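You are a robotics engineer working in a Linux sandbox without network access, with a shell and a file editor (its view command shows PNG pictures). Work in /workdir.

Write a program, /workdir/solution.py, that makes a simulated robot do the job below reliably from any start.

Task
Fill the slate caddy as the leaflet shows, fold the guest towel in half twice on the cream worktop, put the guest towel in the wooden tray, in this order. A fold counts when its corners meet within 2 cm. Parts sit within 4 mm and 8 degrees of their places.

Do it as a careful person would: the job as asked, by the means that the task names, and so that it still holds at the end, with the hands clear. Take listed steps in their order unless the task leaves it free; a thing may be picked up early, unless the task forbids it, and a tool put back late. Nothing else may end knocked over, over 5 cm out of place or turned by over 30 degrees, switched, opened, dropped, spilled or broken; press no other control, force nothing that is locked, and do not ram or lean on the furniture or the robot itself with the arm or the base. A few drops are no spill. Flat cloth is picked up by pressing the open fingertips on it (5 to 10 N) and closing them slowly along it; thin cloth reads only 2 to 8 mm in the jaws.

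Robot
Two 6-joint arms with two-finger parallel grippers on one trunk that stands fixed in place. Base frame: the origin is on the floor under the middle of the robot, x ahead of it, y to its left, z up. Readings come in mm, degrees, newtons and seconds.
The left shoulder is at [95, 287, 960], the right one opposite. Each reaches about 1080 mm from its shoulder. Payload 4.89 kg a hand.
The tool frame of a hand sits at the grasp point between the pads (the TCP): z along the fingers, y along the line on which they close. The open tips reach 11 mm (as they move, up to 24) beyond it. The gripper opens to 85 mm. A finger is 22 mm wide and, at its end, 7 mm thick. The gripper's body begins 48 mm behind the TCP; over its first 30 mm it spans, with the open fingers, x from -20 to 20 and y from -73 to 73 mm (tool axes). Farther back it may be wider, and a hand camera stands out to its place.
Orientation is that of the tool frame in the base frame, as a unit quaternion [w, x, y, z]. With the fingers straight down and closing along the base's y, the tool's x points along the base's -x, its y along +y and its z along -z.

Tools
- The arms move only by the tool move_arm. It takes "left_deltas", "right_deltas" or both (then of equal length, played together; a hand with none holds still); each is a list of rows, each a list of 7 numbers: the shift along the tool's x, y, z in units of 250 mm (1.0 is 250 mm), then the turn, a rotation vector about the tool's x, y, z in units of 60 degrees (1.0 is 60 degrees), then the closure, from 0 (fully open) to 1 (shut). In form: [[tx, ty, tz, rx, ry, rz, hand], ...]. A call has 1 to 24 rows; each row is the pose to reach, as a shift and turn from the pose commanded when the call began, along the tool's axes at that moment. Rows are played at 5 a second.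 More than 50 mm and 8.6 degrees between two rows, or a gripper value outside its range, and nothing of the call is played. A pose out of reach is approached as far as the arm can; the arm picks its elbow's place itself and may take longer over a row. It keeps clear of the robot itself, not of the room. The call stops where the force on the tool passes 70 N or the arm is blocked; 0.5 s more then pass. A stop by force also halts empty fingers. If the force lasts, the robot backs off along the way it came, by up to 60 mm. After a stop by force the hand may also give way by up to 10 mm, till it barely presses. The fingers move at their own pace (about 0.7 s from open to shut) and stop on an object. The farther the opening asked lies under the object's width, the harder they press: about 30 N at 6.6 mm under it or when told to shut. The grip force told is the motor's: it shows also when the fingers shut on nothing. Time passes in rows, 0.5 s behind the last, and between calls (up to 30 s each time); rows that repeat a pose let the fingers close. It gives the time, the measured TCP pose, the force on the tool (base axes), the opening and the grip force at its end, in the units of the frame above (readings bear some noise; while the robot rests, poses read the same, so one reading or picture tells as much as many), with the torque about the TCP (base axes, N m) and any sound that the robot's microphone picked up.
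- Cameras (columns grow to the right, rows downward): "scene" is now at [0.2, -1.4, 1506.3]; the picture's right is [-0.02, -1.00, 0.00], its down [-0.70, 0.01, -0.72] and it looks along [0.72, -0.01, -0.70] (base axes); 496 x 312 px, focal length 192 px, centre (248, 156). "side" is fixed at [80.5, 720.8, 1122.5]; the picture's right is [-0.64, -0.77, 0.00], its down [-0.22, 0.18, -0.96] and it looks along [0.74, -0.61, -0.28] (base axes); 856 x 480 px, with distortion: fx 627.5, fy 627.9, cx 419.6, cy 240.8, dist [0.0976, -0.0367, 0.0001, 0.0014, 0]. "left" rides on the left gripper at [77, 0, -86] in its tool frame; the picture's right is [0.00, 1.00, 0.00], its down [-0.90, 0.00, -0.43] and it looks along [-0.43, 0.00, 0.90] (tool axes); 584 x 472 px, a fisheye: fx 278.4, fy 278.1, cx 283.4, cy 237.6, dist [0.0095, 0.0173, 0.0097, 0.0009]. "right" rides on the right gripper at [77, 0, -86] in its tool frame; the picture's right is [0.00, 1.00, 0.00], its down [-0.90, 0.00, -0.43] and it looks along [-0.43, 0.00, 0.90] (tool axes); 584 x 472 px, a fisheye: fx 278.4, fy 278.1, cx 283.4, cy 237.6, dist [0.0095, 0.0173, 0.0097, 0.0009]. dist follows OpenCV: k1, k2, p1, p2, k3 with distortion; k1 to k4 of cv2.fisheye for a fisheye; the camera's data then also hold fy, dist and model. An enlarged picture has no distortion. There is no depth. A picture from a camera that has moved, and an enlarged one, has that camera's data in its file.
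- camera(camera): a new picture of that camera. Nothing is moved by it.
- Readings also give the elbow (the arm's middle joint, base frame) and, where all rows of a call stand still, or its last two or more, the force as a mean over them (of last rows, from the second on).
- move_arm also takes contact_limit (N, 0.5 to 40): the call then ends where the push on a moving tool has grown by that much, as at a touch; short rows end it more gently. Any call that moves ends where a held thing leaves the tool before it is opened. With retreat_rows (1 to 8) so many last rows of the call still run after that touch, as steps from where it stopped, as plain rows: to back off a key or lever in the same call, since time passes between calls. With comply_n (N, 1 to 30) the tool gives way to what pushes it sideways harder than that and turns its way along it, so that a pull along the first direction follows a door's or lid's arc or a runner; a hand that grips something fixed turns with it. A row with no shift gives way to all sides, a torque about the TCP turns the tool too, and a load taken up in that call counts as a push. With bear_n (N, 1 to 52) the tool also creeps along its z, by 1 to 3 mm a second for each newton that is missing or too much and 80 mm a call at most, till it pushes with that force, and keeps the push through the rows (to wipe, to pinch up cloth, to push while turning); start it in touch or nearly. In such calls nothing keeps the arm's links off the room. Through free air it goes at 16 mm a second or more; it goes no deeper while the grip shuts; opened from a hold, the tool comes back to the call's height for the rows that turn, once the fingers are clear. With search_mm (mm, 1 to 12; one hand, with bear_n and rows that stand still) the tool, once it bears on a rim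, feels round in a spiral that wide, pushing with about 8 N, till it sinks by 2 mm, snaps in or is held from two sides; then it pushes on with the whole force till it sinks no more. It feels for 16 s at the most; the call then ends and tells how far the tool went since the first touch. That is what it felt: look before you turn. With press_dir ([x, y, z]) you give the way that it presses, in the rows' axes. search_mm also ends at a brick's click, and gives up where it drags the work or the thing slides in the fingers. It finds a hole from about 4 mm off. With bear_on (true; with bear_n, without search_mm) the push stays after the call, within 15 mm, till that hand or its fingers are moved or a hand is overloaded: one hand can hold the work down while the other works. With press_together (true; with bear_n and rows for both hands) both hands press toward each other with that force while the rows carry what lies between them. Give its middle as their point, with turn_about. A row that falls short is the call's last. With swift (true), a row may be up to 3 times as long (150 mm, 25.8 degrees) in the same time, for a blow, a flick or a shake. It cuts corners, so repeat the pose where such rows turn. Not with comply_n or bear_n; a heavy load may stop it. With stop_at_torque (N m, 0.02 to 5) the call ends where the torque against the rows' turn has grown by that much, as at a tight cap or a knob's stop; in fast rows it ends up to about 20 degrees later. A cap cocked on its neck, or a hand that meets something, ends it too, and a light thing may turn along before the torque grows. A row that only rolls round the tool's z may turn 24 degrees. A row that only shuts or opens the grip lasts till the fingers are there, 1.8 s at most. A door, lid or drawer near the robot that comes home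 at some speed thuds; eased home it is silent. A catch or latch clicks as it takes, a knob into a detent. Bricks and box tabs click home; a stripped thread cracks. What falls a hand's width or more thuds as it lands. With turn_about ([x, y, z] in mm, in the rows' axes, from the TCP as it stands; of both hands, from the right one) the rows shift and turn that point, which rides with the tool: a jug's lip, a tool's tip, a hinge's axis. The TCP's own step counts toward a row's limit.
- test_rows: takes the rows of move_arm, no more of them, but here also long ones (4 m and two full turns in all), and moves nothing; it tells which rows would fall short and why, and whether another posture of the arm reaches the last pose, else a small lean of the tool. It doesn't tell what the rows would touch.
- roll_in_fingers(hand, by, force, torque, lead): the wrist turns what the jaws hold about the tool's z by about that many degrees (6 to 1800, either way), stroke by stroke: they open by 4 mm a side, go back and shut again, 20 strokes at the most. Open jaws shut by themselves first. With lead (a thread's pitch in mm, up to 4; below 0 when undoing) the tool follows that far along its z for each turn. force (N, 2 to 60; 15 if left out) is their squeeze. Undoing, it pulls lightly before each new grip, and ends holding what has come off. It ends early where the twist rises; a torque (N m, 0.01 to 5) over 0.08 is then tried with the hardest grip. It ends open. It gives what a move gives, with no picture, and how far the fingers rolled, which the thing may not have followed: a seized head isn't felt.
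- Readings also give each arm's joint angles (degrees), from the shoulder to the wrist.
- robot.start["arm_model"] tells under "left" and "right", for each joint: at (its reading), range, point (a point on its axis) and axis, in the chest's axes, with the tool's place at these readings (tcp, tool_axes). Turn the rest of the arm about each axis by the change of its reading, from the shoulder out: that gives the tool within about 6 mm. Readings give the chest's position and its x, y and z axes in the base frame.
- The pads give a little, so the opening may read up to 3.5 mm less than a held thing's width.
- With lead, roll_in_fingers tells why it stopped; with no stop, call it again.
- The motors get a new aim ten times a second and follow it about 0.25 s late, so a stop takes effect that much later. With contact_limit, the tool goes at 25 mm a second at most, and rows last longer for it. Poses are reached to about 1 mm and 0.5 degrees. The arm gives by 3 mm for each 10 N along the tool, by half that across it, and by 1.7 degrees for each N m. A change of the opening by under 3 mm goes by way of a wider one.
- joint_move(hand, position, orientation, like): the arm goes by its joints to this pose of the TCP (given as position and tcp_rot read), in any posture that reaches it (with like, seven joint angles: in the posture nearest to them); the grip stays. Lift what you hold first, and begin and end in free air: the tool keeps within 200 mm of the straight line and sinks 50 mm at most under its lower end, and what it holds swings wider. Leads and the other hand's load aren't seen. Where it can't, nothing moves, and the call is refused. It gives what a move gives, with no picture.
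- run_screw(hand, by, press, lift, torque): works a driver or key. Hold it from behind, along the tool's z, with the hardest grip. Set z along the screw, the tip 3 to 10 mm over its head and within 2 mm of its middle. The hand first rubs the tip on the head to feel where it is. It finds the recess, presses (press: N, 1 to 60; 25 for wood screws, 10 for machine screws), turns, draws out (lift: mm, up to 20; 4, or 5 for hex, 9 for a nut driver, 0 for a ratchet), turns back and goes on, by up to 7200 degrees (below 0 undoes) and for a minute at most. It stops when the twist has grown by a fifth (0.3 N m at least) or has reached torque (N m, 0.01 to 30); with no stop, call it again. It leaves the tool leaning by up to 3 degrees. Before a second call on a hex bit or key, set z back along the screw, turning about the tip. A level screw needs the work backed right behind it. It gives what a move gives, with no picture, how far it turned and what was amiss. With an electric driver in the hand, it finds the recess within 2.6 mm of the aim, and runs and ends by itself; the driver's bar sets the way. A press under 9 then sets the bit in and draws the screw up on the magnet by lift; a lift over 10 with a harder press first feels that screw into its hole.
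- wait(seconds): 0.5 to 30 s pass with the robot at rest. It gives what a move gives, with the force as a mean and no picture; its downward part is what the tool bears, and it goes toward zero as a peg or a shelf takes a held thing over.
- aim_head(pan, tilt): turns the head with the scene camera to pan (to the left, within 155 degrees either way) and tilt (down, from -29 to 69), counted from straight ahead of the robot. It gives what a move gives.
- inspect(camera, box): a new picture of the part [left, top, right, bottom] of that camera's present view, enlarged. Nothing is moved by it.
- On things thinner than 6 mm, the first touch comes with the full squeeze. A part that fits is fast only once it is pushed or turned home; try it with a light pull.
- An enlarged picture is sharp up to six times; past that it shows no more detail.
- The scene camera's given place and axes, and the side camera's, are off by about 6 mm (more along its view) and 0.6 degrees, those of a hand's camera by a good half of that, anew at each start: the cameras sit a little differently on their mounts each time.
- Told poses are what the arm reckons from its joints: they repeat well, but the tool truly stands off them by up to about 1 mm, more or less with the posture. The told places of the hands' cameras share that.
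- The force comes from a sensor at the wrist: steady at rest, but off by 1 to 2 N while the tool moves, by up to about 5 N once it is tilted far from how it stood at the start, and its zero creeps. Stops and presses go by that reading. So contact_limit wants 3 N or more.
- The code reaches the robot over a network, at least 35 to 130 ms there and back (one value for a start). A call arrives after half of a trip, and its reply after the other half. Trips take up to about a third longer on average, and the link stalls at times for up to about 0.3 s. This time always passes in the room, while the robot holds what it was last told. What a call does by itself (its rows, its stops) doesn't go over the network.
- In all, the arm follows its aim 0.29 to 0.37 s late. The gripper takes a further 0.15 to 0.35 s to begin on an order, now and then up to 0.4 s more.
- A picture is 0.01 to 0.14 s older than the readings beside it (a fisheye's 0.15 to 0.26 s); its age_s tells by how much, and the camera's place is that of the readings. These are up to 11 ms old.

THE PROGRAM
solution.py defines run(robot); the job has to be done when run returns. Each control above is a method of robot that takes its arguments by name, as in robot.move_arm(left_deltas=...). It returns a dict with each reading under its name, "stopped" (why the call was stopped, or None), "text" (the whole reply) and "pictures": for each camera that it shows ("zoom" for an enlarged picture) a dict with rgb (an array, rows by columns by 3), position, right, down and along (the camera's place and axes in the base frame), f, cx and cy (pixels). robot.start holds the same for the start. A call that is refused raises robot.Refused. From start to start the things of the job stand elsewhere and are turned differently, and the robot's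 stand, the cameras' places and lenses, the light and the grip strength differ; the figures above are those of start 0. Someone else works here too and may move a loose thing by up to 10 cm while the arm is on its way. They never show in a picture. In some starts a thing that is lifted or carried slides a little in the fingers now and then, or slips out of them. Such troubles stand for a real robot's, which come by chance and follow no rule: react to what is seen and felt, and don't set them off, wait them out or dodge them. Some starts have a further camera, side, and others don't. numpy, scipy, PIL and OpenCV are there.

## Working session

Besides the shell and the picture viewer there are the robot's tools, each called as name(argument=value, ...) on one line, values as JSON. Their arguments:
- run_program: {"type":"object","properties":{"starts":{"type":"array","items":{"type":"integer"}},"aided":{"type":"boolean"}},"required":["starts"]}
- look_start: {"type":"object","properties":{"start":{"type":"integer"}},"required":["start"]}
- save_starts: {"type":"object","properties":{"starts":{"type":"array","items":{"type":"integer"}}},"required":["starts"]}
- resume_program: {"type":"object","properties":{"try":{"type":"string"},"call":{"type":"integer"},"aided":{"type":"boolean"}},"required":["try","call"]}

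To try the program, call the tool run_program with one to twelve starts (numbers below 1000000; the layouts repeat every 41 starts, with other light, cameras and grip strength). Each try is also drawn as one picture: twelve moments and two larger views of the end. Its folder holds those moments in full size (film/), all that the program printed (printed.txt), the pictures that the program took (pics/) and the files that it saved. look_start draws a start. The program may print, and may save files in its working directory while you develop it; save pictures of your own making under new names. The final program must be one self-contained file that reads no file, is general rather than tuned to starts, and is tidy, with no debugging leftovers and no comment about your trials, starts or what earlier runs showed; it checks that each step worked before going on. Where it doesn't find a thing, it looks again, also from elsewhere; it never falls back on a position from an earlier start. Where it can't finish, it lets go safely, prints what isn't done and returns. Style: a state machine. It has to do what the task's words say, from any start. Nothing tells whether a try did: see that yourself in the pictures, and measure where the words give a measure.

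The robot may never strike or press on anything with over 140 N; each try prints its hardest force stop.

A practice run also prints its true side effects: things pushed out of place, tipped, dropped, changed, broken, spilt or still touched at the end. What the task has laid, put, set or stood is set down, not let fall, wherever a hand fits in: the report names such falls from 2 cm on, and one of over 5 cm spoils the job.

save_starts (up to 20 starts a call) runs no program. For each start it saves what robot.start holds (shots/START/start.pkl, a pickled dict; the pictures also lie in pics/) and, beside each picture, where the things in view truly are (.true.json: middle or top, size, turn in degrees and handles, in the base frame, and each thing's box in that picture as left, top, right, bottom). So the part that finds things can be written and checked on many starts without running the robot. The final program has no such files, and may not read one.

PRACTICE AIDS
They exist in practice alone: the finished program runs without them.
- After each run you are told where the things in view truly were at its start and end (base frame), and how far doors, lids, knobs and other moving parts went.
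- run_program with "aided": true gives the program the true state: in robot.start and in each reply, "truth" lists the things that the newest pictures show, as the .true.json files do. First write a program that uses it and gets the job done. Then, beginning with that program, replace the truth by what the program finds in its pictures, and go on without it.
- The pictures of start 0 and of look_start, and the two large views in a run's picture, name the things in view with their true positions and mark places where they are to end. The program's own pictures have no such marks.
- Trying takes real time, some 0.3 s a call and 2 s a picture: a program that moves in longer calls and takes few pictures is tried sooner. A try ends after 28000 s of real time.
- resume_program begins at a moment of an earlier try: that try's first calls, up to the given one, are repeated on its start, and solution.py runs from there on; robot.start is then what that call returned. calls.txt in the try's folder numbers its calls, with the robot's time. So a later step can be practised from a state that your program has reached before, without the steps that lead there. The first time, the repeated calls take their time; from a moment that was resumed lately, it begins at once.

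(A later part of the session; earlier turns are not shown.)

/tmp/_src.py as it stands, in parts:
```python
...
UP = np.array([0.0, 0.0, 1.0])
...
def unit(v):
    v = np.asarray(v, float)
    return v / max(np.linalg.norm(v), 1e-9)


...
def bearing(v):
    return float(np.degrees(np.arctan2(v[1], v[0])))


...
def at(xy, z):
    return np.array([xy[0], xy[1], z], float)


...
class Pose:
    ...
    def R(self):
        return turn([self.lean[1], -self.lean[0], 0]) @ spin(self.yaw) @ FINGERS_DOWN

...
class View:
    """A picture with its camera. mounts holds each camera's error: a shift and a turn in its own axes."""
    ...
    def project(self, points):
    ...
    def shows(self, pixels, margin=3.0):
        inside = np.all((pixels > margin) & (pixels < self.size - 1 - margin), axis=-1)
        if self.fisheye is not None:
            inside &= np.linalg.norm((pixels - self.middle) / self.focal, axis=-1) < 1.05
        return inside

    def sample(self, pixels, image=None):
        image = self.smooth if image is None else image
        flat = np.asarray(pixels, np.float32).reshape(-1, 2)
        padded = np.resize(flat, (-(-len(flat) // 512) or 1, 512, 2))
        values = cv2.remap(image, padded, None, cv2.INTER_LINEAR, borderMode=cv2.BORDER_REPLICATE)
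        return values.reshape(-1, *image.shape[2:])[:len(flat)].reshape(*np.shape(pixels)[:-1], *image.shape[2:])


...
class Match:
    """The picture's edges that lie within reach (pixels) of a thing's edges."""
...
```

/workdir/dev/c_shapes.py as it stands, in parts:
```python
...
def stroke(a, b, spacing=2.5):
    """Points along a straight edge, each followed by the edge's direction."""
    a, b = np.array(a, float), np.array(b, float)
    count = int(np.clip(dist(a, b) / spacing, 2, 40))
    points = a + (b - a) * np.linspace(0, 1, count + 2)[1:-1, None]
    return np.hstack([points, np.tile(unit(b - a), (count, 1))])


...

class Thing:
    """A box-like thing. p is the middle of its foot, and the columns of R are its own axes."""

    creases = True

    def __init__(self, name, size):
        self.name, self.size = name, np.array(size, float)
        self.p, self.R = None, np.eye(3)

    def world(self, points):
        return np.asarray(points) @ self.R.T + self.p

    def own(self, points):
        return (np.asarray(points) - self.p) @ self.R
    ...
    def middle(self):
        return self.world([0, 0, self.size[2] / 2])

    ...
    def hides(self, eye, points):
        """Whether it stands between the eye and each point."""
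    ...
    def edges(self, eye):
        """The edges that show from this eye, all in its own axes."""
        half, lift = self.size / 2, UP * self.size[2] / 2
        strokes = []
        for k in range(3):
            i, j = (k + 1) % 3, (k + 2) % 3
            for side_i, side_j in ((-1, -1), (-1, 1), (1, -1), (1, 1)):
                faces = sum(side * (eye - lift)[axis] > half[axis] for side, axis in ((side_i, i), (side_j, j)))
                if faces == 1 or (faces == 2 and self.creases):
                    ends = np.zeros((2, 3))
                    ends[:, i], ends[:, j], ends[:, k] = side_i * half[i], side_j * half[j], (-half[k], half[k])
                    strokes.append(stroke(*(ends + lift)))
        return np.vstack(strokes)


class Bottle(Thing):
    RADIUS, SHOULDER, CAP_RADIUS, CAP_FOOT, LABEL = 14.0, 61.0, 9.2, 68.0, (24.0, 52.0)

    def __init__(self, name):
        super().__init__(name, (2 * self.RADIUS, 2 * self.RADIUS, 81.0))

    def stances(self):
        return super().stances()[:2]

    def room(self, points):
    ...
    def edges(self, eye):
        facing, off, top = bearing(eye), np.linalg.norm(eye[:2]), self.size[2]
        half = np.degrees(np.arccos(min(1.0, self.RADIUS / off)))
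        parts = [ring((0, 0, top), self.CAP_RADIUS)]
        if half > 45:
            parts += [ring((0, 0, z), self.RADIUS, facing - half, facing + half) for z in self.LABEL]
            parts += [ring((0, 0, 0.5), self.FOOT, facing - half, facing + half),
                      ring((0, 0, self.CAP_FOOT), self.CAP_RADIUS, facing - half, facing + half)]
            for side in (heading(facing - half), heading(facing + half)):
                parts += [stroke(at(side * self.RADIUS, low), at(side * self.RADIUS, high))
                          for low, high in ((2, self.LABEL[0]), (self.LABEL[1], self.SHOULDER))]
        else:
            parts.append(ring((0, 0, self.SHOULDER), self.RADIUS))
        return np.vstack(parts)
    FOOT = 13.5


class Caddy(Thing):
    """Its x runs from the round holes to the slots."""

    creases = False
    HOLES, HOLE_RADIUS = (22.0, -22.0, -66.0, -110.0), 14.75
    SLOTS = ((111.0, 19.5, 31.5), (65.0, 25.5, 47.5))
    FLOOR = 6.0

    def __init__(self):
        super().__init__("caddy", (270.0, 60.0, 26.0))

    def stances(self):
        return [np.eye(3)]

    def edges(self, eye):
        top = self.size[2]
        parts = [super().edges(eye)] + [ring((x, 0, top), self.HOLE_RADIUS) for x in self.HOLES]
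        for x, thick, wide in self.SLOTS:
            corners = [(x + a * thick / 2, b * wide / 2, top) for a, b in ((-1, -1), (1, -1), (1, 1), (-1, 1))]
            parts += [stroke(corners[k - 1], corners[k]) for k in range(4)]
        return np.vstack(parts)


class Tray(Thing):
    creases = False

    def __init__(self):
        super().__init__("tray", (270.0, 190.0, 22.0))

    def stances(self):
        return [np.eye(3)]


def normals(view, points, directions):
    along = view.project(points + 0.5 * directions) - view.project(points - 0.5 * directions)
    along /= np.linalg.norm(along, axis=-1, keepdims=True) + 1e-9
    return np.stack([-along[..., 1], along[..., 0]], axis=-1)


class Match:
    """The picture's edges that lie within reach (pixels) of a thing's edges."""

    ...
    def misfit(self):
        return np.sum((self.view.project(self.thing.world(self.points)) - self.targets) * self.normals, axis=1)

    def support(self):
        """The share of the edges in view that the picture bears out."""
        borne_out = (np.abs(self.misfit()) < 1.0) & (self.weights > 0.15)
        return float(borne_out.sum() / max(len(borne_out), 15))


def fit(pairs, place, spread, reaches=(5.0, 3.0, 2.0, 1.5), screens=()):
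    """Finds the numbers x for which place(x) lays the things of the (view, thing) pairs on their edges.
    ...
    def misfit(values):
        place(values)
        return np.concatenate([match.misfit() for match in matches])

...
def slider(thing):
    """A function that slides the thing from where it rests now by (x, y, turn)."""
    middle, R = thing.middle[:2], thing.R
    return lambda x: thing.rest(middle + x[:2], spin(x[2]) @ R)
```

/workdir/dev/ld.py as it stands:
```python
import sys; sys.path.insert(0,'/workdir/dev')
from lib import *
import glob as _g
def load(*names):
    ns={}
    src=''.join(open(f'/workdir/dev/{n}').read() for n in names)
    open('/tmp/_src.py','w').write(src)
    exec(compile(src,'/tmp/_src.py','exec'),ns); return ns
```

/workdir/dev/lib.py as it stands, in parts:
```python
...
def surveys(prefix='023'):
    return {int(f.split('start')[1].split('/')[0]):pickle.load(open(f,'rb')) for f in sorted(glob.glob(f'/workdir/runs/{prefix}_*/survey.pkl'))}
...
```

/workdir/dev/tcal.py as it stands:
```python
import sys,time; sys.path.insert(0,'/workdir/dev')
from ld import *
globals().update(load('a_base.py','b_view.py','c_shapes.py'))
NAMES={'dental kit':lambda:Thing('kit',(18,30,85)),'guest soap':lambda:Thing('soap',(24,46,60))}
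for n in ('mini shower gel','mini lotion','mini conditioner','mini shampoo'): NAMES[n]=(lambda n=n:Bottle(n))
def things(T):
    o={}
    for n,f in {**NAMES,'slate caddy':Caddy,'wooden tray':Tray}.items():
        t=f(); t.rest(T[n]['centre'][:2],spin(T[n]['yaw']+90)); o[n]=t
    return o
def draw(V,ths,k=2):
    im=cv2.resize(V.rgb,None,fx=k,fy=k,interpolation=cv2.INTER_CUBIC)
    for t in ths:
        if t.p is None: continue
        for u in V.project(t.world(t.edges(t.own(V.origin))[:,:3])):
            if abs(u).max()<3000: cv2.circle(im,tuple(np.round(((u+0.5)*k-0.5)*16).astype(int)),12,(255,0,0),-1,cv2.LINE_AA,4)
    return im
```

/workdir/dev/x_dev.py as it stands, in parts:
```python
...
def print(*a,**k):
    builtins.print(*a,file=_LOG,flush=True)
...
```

View /workdir/out/m.png

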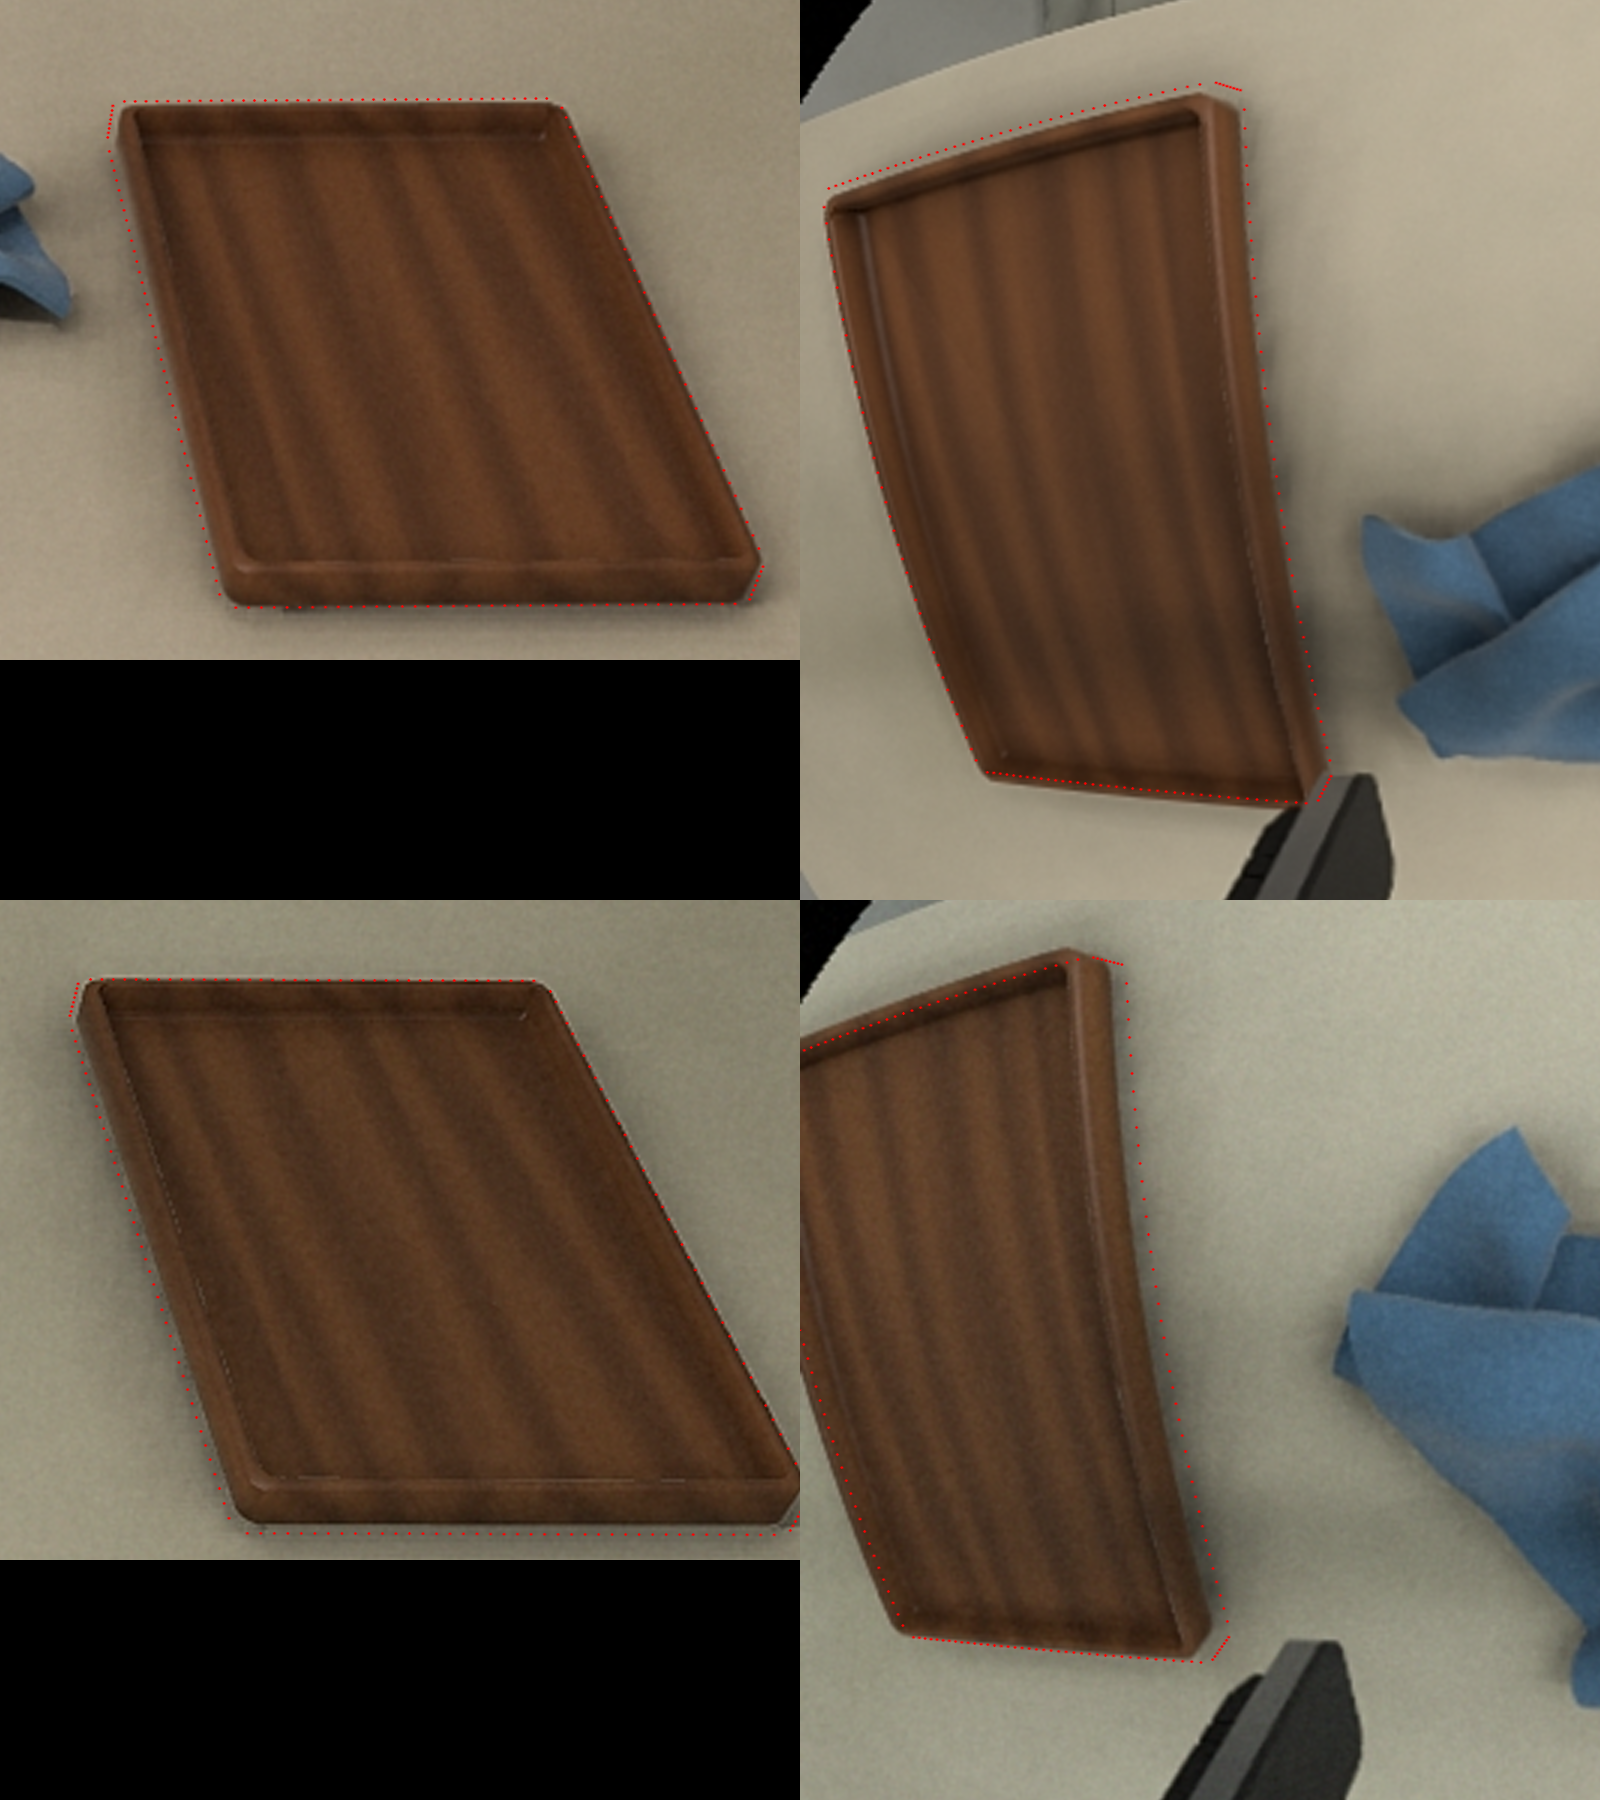

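```bash
cd /workdir && python3 - <<'E'
s=open('dev/c_shapes.py').read()
s=s.replace('''class Tray(Thing):
    creases = False

    def __init__(self):
        super().__init__("tray", (270.0, 190.0, 22.0))

    def stances(self):
        return [np.eye(3)]
''','''class Tray(Thing):
    ROUNDING, FLOOR = 3.0, 6.0

    def __init__(self):
        super().__init__("tray", (270.0, 190.0, 22.0))

    def stances(self):
        return [np.eye(3)]

    def edges(self, eye):
        lift = UP * self.ROUNDING
        edges = box_edges(self.size - 2 * self.ROUNDING, eye - lift, creases=False)
        edges[:, :3] += lift
        out = np.cross(edges[:, 3:], edges[:, :3] - eye)
        out *= np.sign(np.sum(out * (edges[:, :3] - UP * self.size[2] / 2), axis=1, keepdims=True))
        edges[:, :3] += self.ROUNDING * out / np.linalg.norm(out, axis=1, keepdims=True)
        return edges
''')
a=s.index('        half, lift = self.size / 2, UP'); b=s.index('class Bottle')
s=s[:a]+'        return box_edges(self.size, eye, creases=True)\n\n\n'+s[b:]
s=s.replace('class Thing:','''def box_edges(size, eye, creases):
    """The outline of a box that stands on the origin and, with creases, the edges within it."""
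    half, lift = size / 2, UP * size[2] / 2
    strokes = []
    for k in range(3):
        i, j = (k + 1) % 3, (k + 2) % 3
        for side_i, side_j in ((-1, -1), (-1, 1), (1, -1), (1, 1)):
            faces = sum(side * (eye - lift)[axis] > half[axis] for side, axis in ((side_i, i), (side_j, j)))
            if faces == 1 or (faces == 2 and creases):
                ends = np.zeros((2, 3))
                ends[:, i], ends[:, j], ends[:, k] = side_i * half[i], side_j * half[j], (-half[k], half[k])
                strokes.append(stroke(*(ends + lift)))
    return np.vstack(strokes)


class Thing:''')
s=s.replace('    creases = True\n\n','').replace('    creases = False\n','').replace('[super().edges(eye)] +','[box_edges(self.size, eye, creases=False)] +')
s=s.replace('RADIUS, SHOULDER, CAP_RADIUS, CAP_FOOT, LABEL = 14.0, 61.0, 9.2, 68.0, (24.0, 52.0)','RADIUS, FOOT_RADIUS, CAP_RADIUS = 13.7, 13.0, 9.3\n    LABEL, SHOULDER, CAP_FOOT = (25.3, 51.6), 61.0, 68.0').replace('    FOOT = 13.5\n','').replace('self.FOOT,','self.FOOT_RADIUS,')
s=s.replace('14.75','14.6')
open('dev/c_shapes.py','w').write(s)
E
cat > /tmp/v7.py <<'E'
import sys; sys.path.insert(0,'/workdir/dev')
from tcal import *
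S=surveys(); np.set_printoptions(precision=2,suppress=True,linewidth=200)
out={}; COL={}
for s,D in S.items():
  M={c:np.zeros(6) for c in('scene','left','right')}
  T=D[-1]['truth']; O=things(T); C=O['slate caddy']; Y=O['wooden tray']; true={n:(t.middle.copy(),bearing(t.R[:,0])) for n,t in O.items()}
  Z=[View('scene',d['pic'],M) for d in get(D,'zoom')]
  for h,t in (('left',C),('right',Y)):
    Vs=[View(h,d['pic'],M) for d in get(D,'cal '+h)]
    sl=slider(t)
    def place(x): sl(x[:3]); M[h][:]=x[3:]
    m=fit([(V,t) for V in Vs],place,[3,3,1]+[4]*3+[.4]*3,reaches=(10,6,3,2,1.5,1.5),screens=O.values())
    if h=='right': print(s,'err',(t.middle-true['wooden tray'][0])[:2],'mount',M[h],'sup',np.array([k.support() for k in m]),'rms',np.array([np.median(abs(k.misfit())) for k in m]))
  def place(x): M['scene'][:]=x
  pairs=[(V,t) for V in Z for t in O.values() if V.shows(V.project(t.middle))]
  m=fit([p for p in pairs if p[1] in(C,Y)],place,[6]*3+[.6]*3,reaches=(30,22,14,8,4,2),screens=O.values())
  print('   head',M['scene'],[ (k.thing.name[-5:],round(k.support(),2)) for k in m])
  out[s]=(M,{n:(t.p,t.R) for n,t in O.items()})
  L=[View('left',d['pic'],M) for d in get(D,'survey')]
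  for tag,VV in (('head',Z),('hand',L)):
    g=np.stack(np.meshgrid(np.arange(680,950,10.),np.arange(-450,550,10.),[740.]),-1).reshape(-1,3)
    w=np.median(np.concatenate([V.sample(V.project(g)[V.shows(V.project(g))]) for V in VV]),0)
    COL.setdefault((tag,'white'),[]).append(w)
    for n,t in list(O.items())+[('towel',None)]:
      if t is None: P=np.array(T['guest towel']['centre'])[None].astype(float)
      elif 'mini' in n:
        d=at(unit((VV[0].origin-t.p)[:2]),0); P=t.p+d*13+UP*np.array([[57.]])
      elif n=='slate caddy': P=t.world([[0,22,26]])
      elif n=='wooden tray': P=t.world([[0,0,6]])
      else: P=t.world([[0,0,t.size[2]]])
      for V in VV:
        u=V.project(P)
        if V.shows(u).all() and not any(o.hides(V.origin,P).any() for o in O.values() if o is not t):
          c=np.log((V.sample(u)[0]+4)/(w+4)); COL.setdefault((tag,n),[]).append([c[0]-c[1],c[2]-c[1],c.mean()]); break
pickle.dump(out,open('/workdir/out/cal.pkl','wb'))
for k,v in COL.items(): print(k,len(v),np.min(v,0),np.median(v,0),np.max(v,0))
E
time python3 /tmp/v7.py
```

```text
0 err [ 0.19 -0.43] mount [-2.99 -3.26  2.98  0.02  0.03 -0.01] sup [1. 1. 1.] rms [0.12 0.07 0.16]
   head [-0.15  5.54 -6.64  0.53 -0.05  0.39] [('caddy', 1.0), ('caddy', 1.0), ('tray', 0.78), ('tray', 0.83)]
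1 err [-0.11 -1.24] mount [ 1.52 -2.16 -1.54 -0.24  0.03 -0.28] sup [1.   0.99 0.99] rms [0.07 0.08 0.18]
   head [  0.18  -0.92 -10.34  -0.18   0.16   0.45] [('caddy', 1.0), ('caddy', 1.0), ('tray', 0.87)]
11 err [-0.23  0.62] mount [ 1.45  1.76 -6.14  0.09  0.06  0.13] sup [1.   0.99 0.98] rms [0.08 0.06 0.11]
   head [ 9.82  2.84 -2.28 -0.14 -0.44 -0.04] [('caddy', 1.0), ('caddy', 1.0), ('tray', 0.7)]
17 err [-0.06 -0.5 ] mount [ 1.46 -0.65  6.71  0.59  0.08 -0.21] sup [1.   0.99 0.99] rms [0.11 0.07 0.15]
   head [ 3.56  0.89 -5.05  0.81 -0.18  0.1 ] [('caddy', 1.0), ('caddy', 1.0), ('tray', 0.8), ('tray', 0.78)]
22 err [-2.09 -0.03] mount [ 3.33 -1.57  9.1  -0.29  0.05 -0.09] sup [1.   1.   0.99] rms [0.09 0.1  0.15]
   head [ 22.12   1.72 -14.02   0.6   -1.15   0.1 ] [('caddy', 1.0), ('caddy', 1.0), ('tray', 0.67)]
25 err [-1.12  0.06] mount [0.39 2.2  6.73 0.26 0.11 0.02] sup [1.   0.98 0.97] rms [0.07 0.07 0.09]
   head [ 5.23 -1.52  5.15 -0.    0.07  0.1 ] [('caddy', 0.99), ('tray', 0.72)]
31 err [-1.39  0.2 ] mount [-4.45 -2.12 -1.78 -0.08  0.28  0.35] sup [1.   0.99 0.98] rms [0.08 0.09 0.13]
   head [-5.01  7.88  8.73  0.28  0.56  0.45] [('caddy', 1.0), ('caddy', 1.0), ('tray', 0.83)]
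33 err [-0.83  0.03] mount [-1.85  0.74  1.96 -0.64 -0.07 -0.17] sup [1.   0.97 0.98] rms [0.07 0.06 0.13]
   head [-3.35  8.   -7.26  0.37  0.35 -0.21] [('caddy', 1.0), ('tray', 1.0), ('tray', 0.76)]
34 err [0.53 0.27] mount [-0.92  1.84 -2.24 -0.13  0.04 -0.08] sup [1.   0.98 0.95] rms [0.17 0.09 0.2 ]
   head [ 0.5   8.77 15.68  0.63 -0.6   0.28] [('caddy', 1.0), ('caddy', 1.0), ('tray', 0.7), ('tray', 0.7)]
40 err [-0.3   0.46] mount [ -1.81   0.17 -10.81  -0.32   0.05  -0.01] sup [0.97 0.97 0.96] rms [0.09 0.13 0.12]
   head [18.18  6.78 -0.88  0.25 -0.06 -0.19] [('caddy', 1.0), ('caddy', 1.0), ('tray', 0.69), ('tray', 0.67)]
5 err [1.01 0.51] mount [ 0.9  -0.15  5.45 -0.16 -0.04  0.02] sup [1.   0.99 0.99] rms [0.11 0.1  0.13]
   head [-6.42 10.6   2.4   0.16  0.18 -0.17] [('caddy', 0.95), ('tray', 0.8), ('tray', 0.78)]
8 err [-0.65  0.14] mount [ 3.    1.91  2.06  0.19  0.05 -0.08] sup [0.8  0.97 0.97] rms [0.3  0.08 0.13]
   head [-2.31 12.25  5.46  0.87 -0.44 -0.22] [('caddy', 1.0), ('caddy', 1.0), ('tray', 0.75), ('tray', 0.8)]
('head', 'white') 12 [101.79  98.86  91.82] [135.34 126.96 111.13] [146.56 141.2  121.69]
('head', 'dental kit') 12 [-0.56 -0.38 -0.7 ] [-0.53 -0.33 -0.6 ] [-0.5  -0.28 -0.46]
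('head', 'guest soap') 12 [-0.01 -0.09  0.15] [ 0.   -0.05  0.28] [0.01 0.01 0.41]
('head', 'mini shower gel') 12 [-1.11 -0.02 -0.86] [-1.    0.03 -0.76] [-0.85  0.08 -0.63]
('head', 'mini lotion') 12 [ 0.35  0.08 -0.24] [ 0.36  0.12 -0.19] [0.38 0.18 0.01]
('head', 'mini conditioner') 11 [ 0.24  0.59 -0.71] [ 0.27  0.64 -0.58] [ 0.28  0.69 -0.46]
('head', 'mini shampoo') 12 [ 0.19 -1.09 -0.59] [ 0.2  -1.02 -0.47] [ 0.22 -0.86 -0.35]
('head', 'slate caddy') 12 [-0.1   0.06 -0.66] [-0.08  0.12 -0.54] [-0.07  0.17 -0.44]
('head', 'wooden tray') 12 [ 0.34 -0.38 -0.92] [ 0.37 -0.34 -0.8 ] [ 0.38 -0.27 -0.7 ]
('head', 'towel') 12 [-0.36  0.2  -0.95] [-0.28  0.25 -0.44] [-0.2   0.32 -0.21]
('hand', 'white') 12 [136.21 130.94 108.62] [168.94 160.87 138.35] [211.17 198.66 169.03]
('hand', 'dental kit') 12 [-0.55 -0.32 -0.78] [-0.52 -0.3  -0.71] [-0.5  -0.29 -0.6 ]
('hand', 'guest soap') 11 [-0.03 -0.04 -1.68] [-0.   -0.02  0.14] [0.01 0.07 0.33]
('hand', 'mini shower gel') 12 [-0.92 -0.03 -0.83] [-0.76  0.03 -0.66] [-0.39  0.06 -0.58]
('hand', 'mini lotion') 12 [ 0.2   0.09 -0.35] [ 0.31  0.13 -0.13] [ 0.35  0.14 -0.07]
('hand', 'mini conditioner') 12 [ 0.14  0.4  -0.63] [ 0.22  0.54 -0.51] [ 0.27  0.63 -0.35]
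('hand', 'mini shampoo') 12 [-0.03 -0.99 -1.34] [ 0.17 -0.78 -0.37] [ 0.2   0.1  -0.16]
('hand', 'slate caddy') 12 [-0.09  0.11 -0.72] [-0.08  0.13 -0.66] [-0.06  0.16 -0.56]
('hand', 'towel') 7 [-0.36  0.26 -0.52] [-0.29  0.3  -0.35] [-0.27  0.33 -0.21]
real	0m3.664s
user	0m3.371s
sys	0m0.280s
```

```bash
cd /workdir && cat > /tmp/v8.py <<'E'
import sys; sys.path.insert(0,'/workdir/dev')
from tcal import *
S=surveys(); cal=pickle.load(open('out/cal.pkl','rb')); np.set_printoptions(precision=3,suppress=True,linewidth=200)
R=[]
for s,D in S.items():
  M=cal[s][0]; O=things(D[-1]['truth'])
  for n,t in O.items(): t.p,t.R=cal[s][1][n]
  Y=O['wooden tray']; V=View('right',get(D,'heap')[0]['pic'],M)
  m=Match(V,Y,5); u=V.project(Y.world(m.points)); sg=np.sign(((u-V.project(Y.middle))*m.normals).sum(1))
  r=-m.misfit()*sg*np.linalg.norm(Y.world(m.points)-V.origin,axis=1)/278
  lo=m.points[:,2]<5; hi=m.points[:,2]>17
  W=[]
  for d in D:
    if d['pic'].get('model')=='fisheye' and d['tag'] not in('heap','cal right'):
      V=View('left',d['pic'],M); g=np.stack(np.meshgrid(np.arange(680,950,10.),np.arange(-450,550,10.),[740.]),-1).reshape(-1,3); u=V.project(g); u=u[V.shows(u)&(u[:,1]<280)]
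      c=np.log(V.sample(u)+4); W.append([np.median(c[:,0]-c[:,1]),np.median(c[:,2]-c[:,1]),np.median(c.mean(1))])
  print(s,np.median(r[lo]).round(2),np.median(r[hi]).round(2),np.mean(W,0),np.ptp(W,axis=0))
E
python3 /tmp/v8.py
```

```text
0 -0.83 -0.17 [ 0.056 -0.159  5.207] [0.007 0.009 0.237]
1 -0.54 -0.34 [ 0.02  -0.146  5.021] [0.003 0.003 0.217]
11 -1.17 -0.45 [ 0.08  -0.189  4.86 ] [0.005 0.015 0.169]
17 -0.7 -0.19 [ 0.047 -0.142  5.096] [0.004 0.005 0.357]
22 -1.59 0.92 [ 0.028 -0.127  5.084] [0.002 0.006 0.145]
25 -0.95 0.55 [ 0.012 -0.119  5.062] [0.009 0.011 0.332]
31 -0.88 0.01 [ 0.103 -0.182  4.99 ] [0.004 0.004 0.251]
33 -0.94 -0.33 [ 0.068 -0.298  4.996] [0.004 0.013 0.24 ]
34 -0.71 -0.81 [ 0.012 -0.113  4.898] [0.007 0.041 0.385]
40 -1.18 0.9 [ 0.039 -0.127  4.976] [0.013 0.03  0.32 ]
5 -0.9 -0.04 [ 0.035 -0.12   4.925] [0.006 0.007 0.252]
8 -0.51 -0.55 [ 0.033 -0.169  4.981] [0.003 0.008 0.16 ]
```

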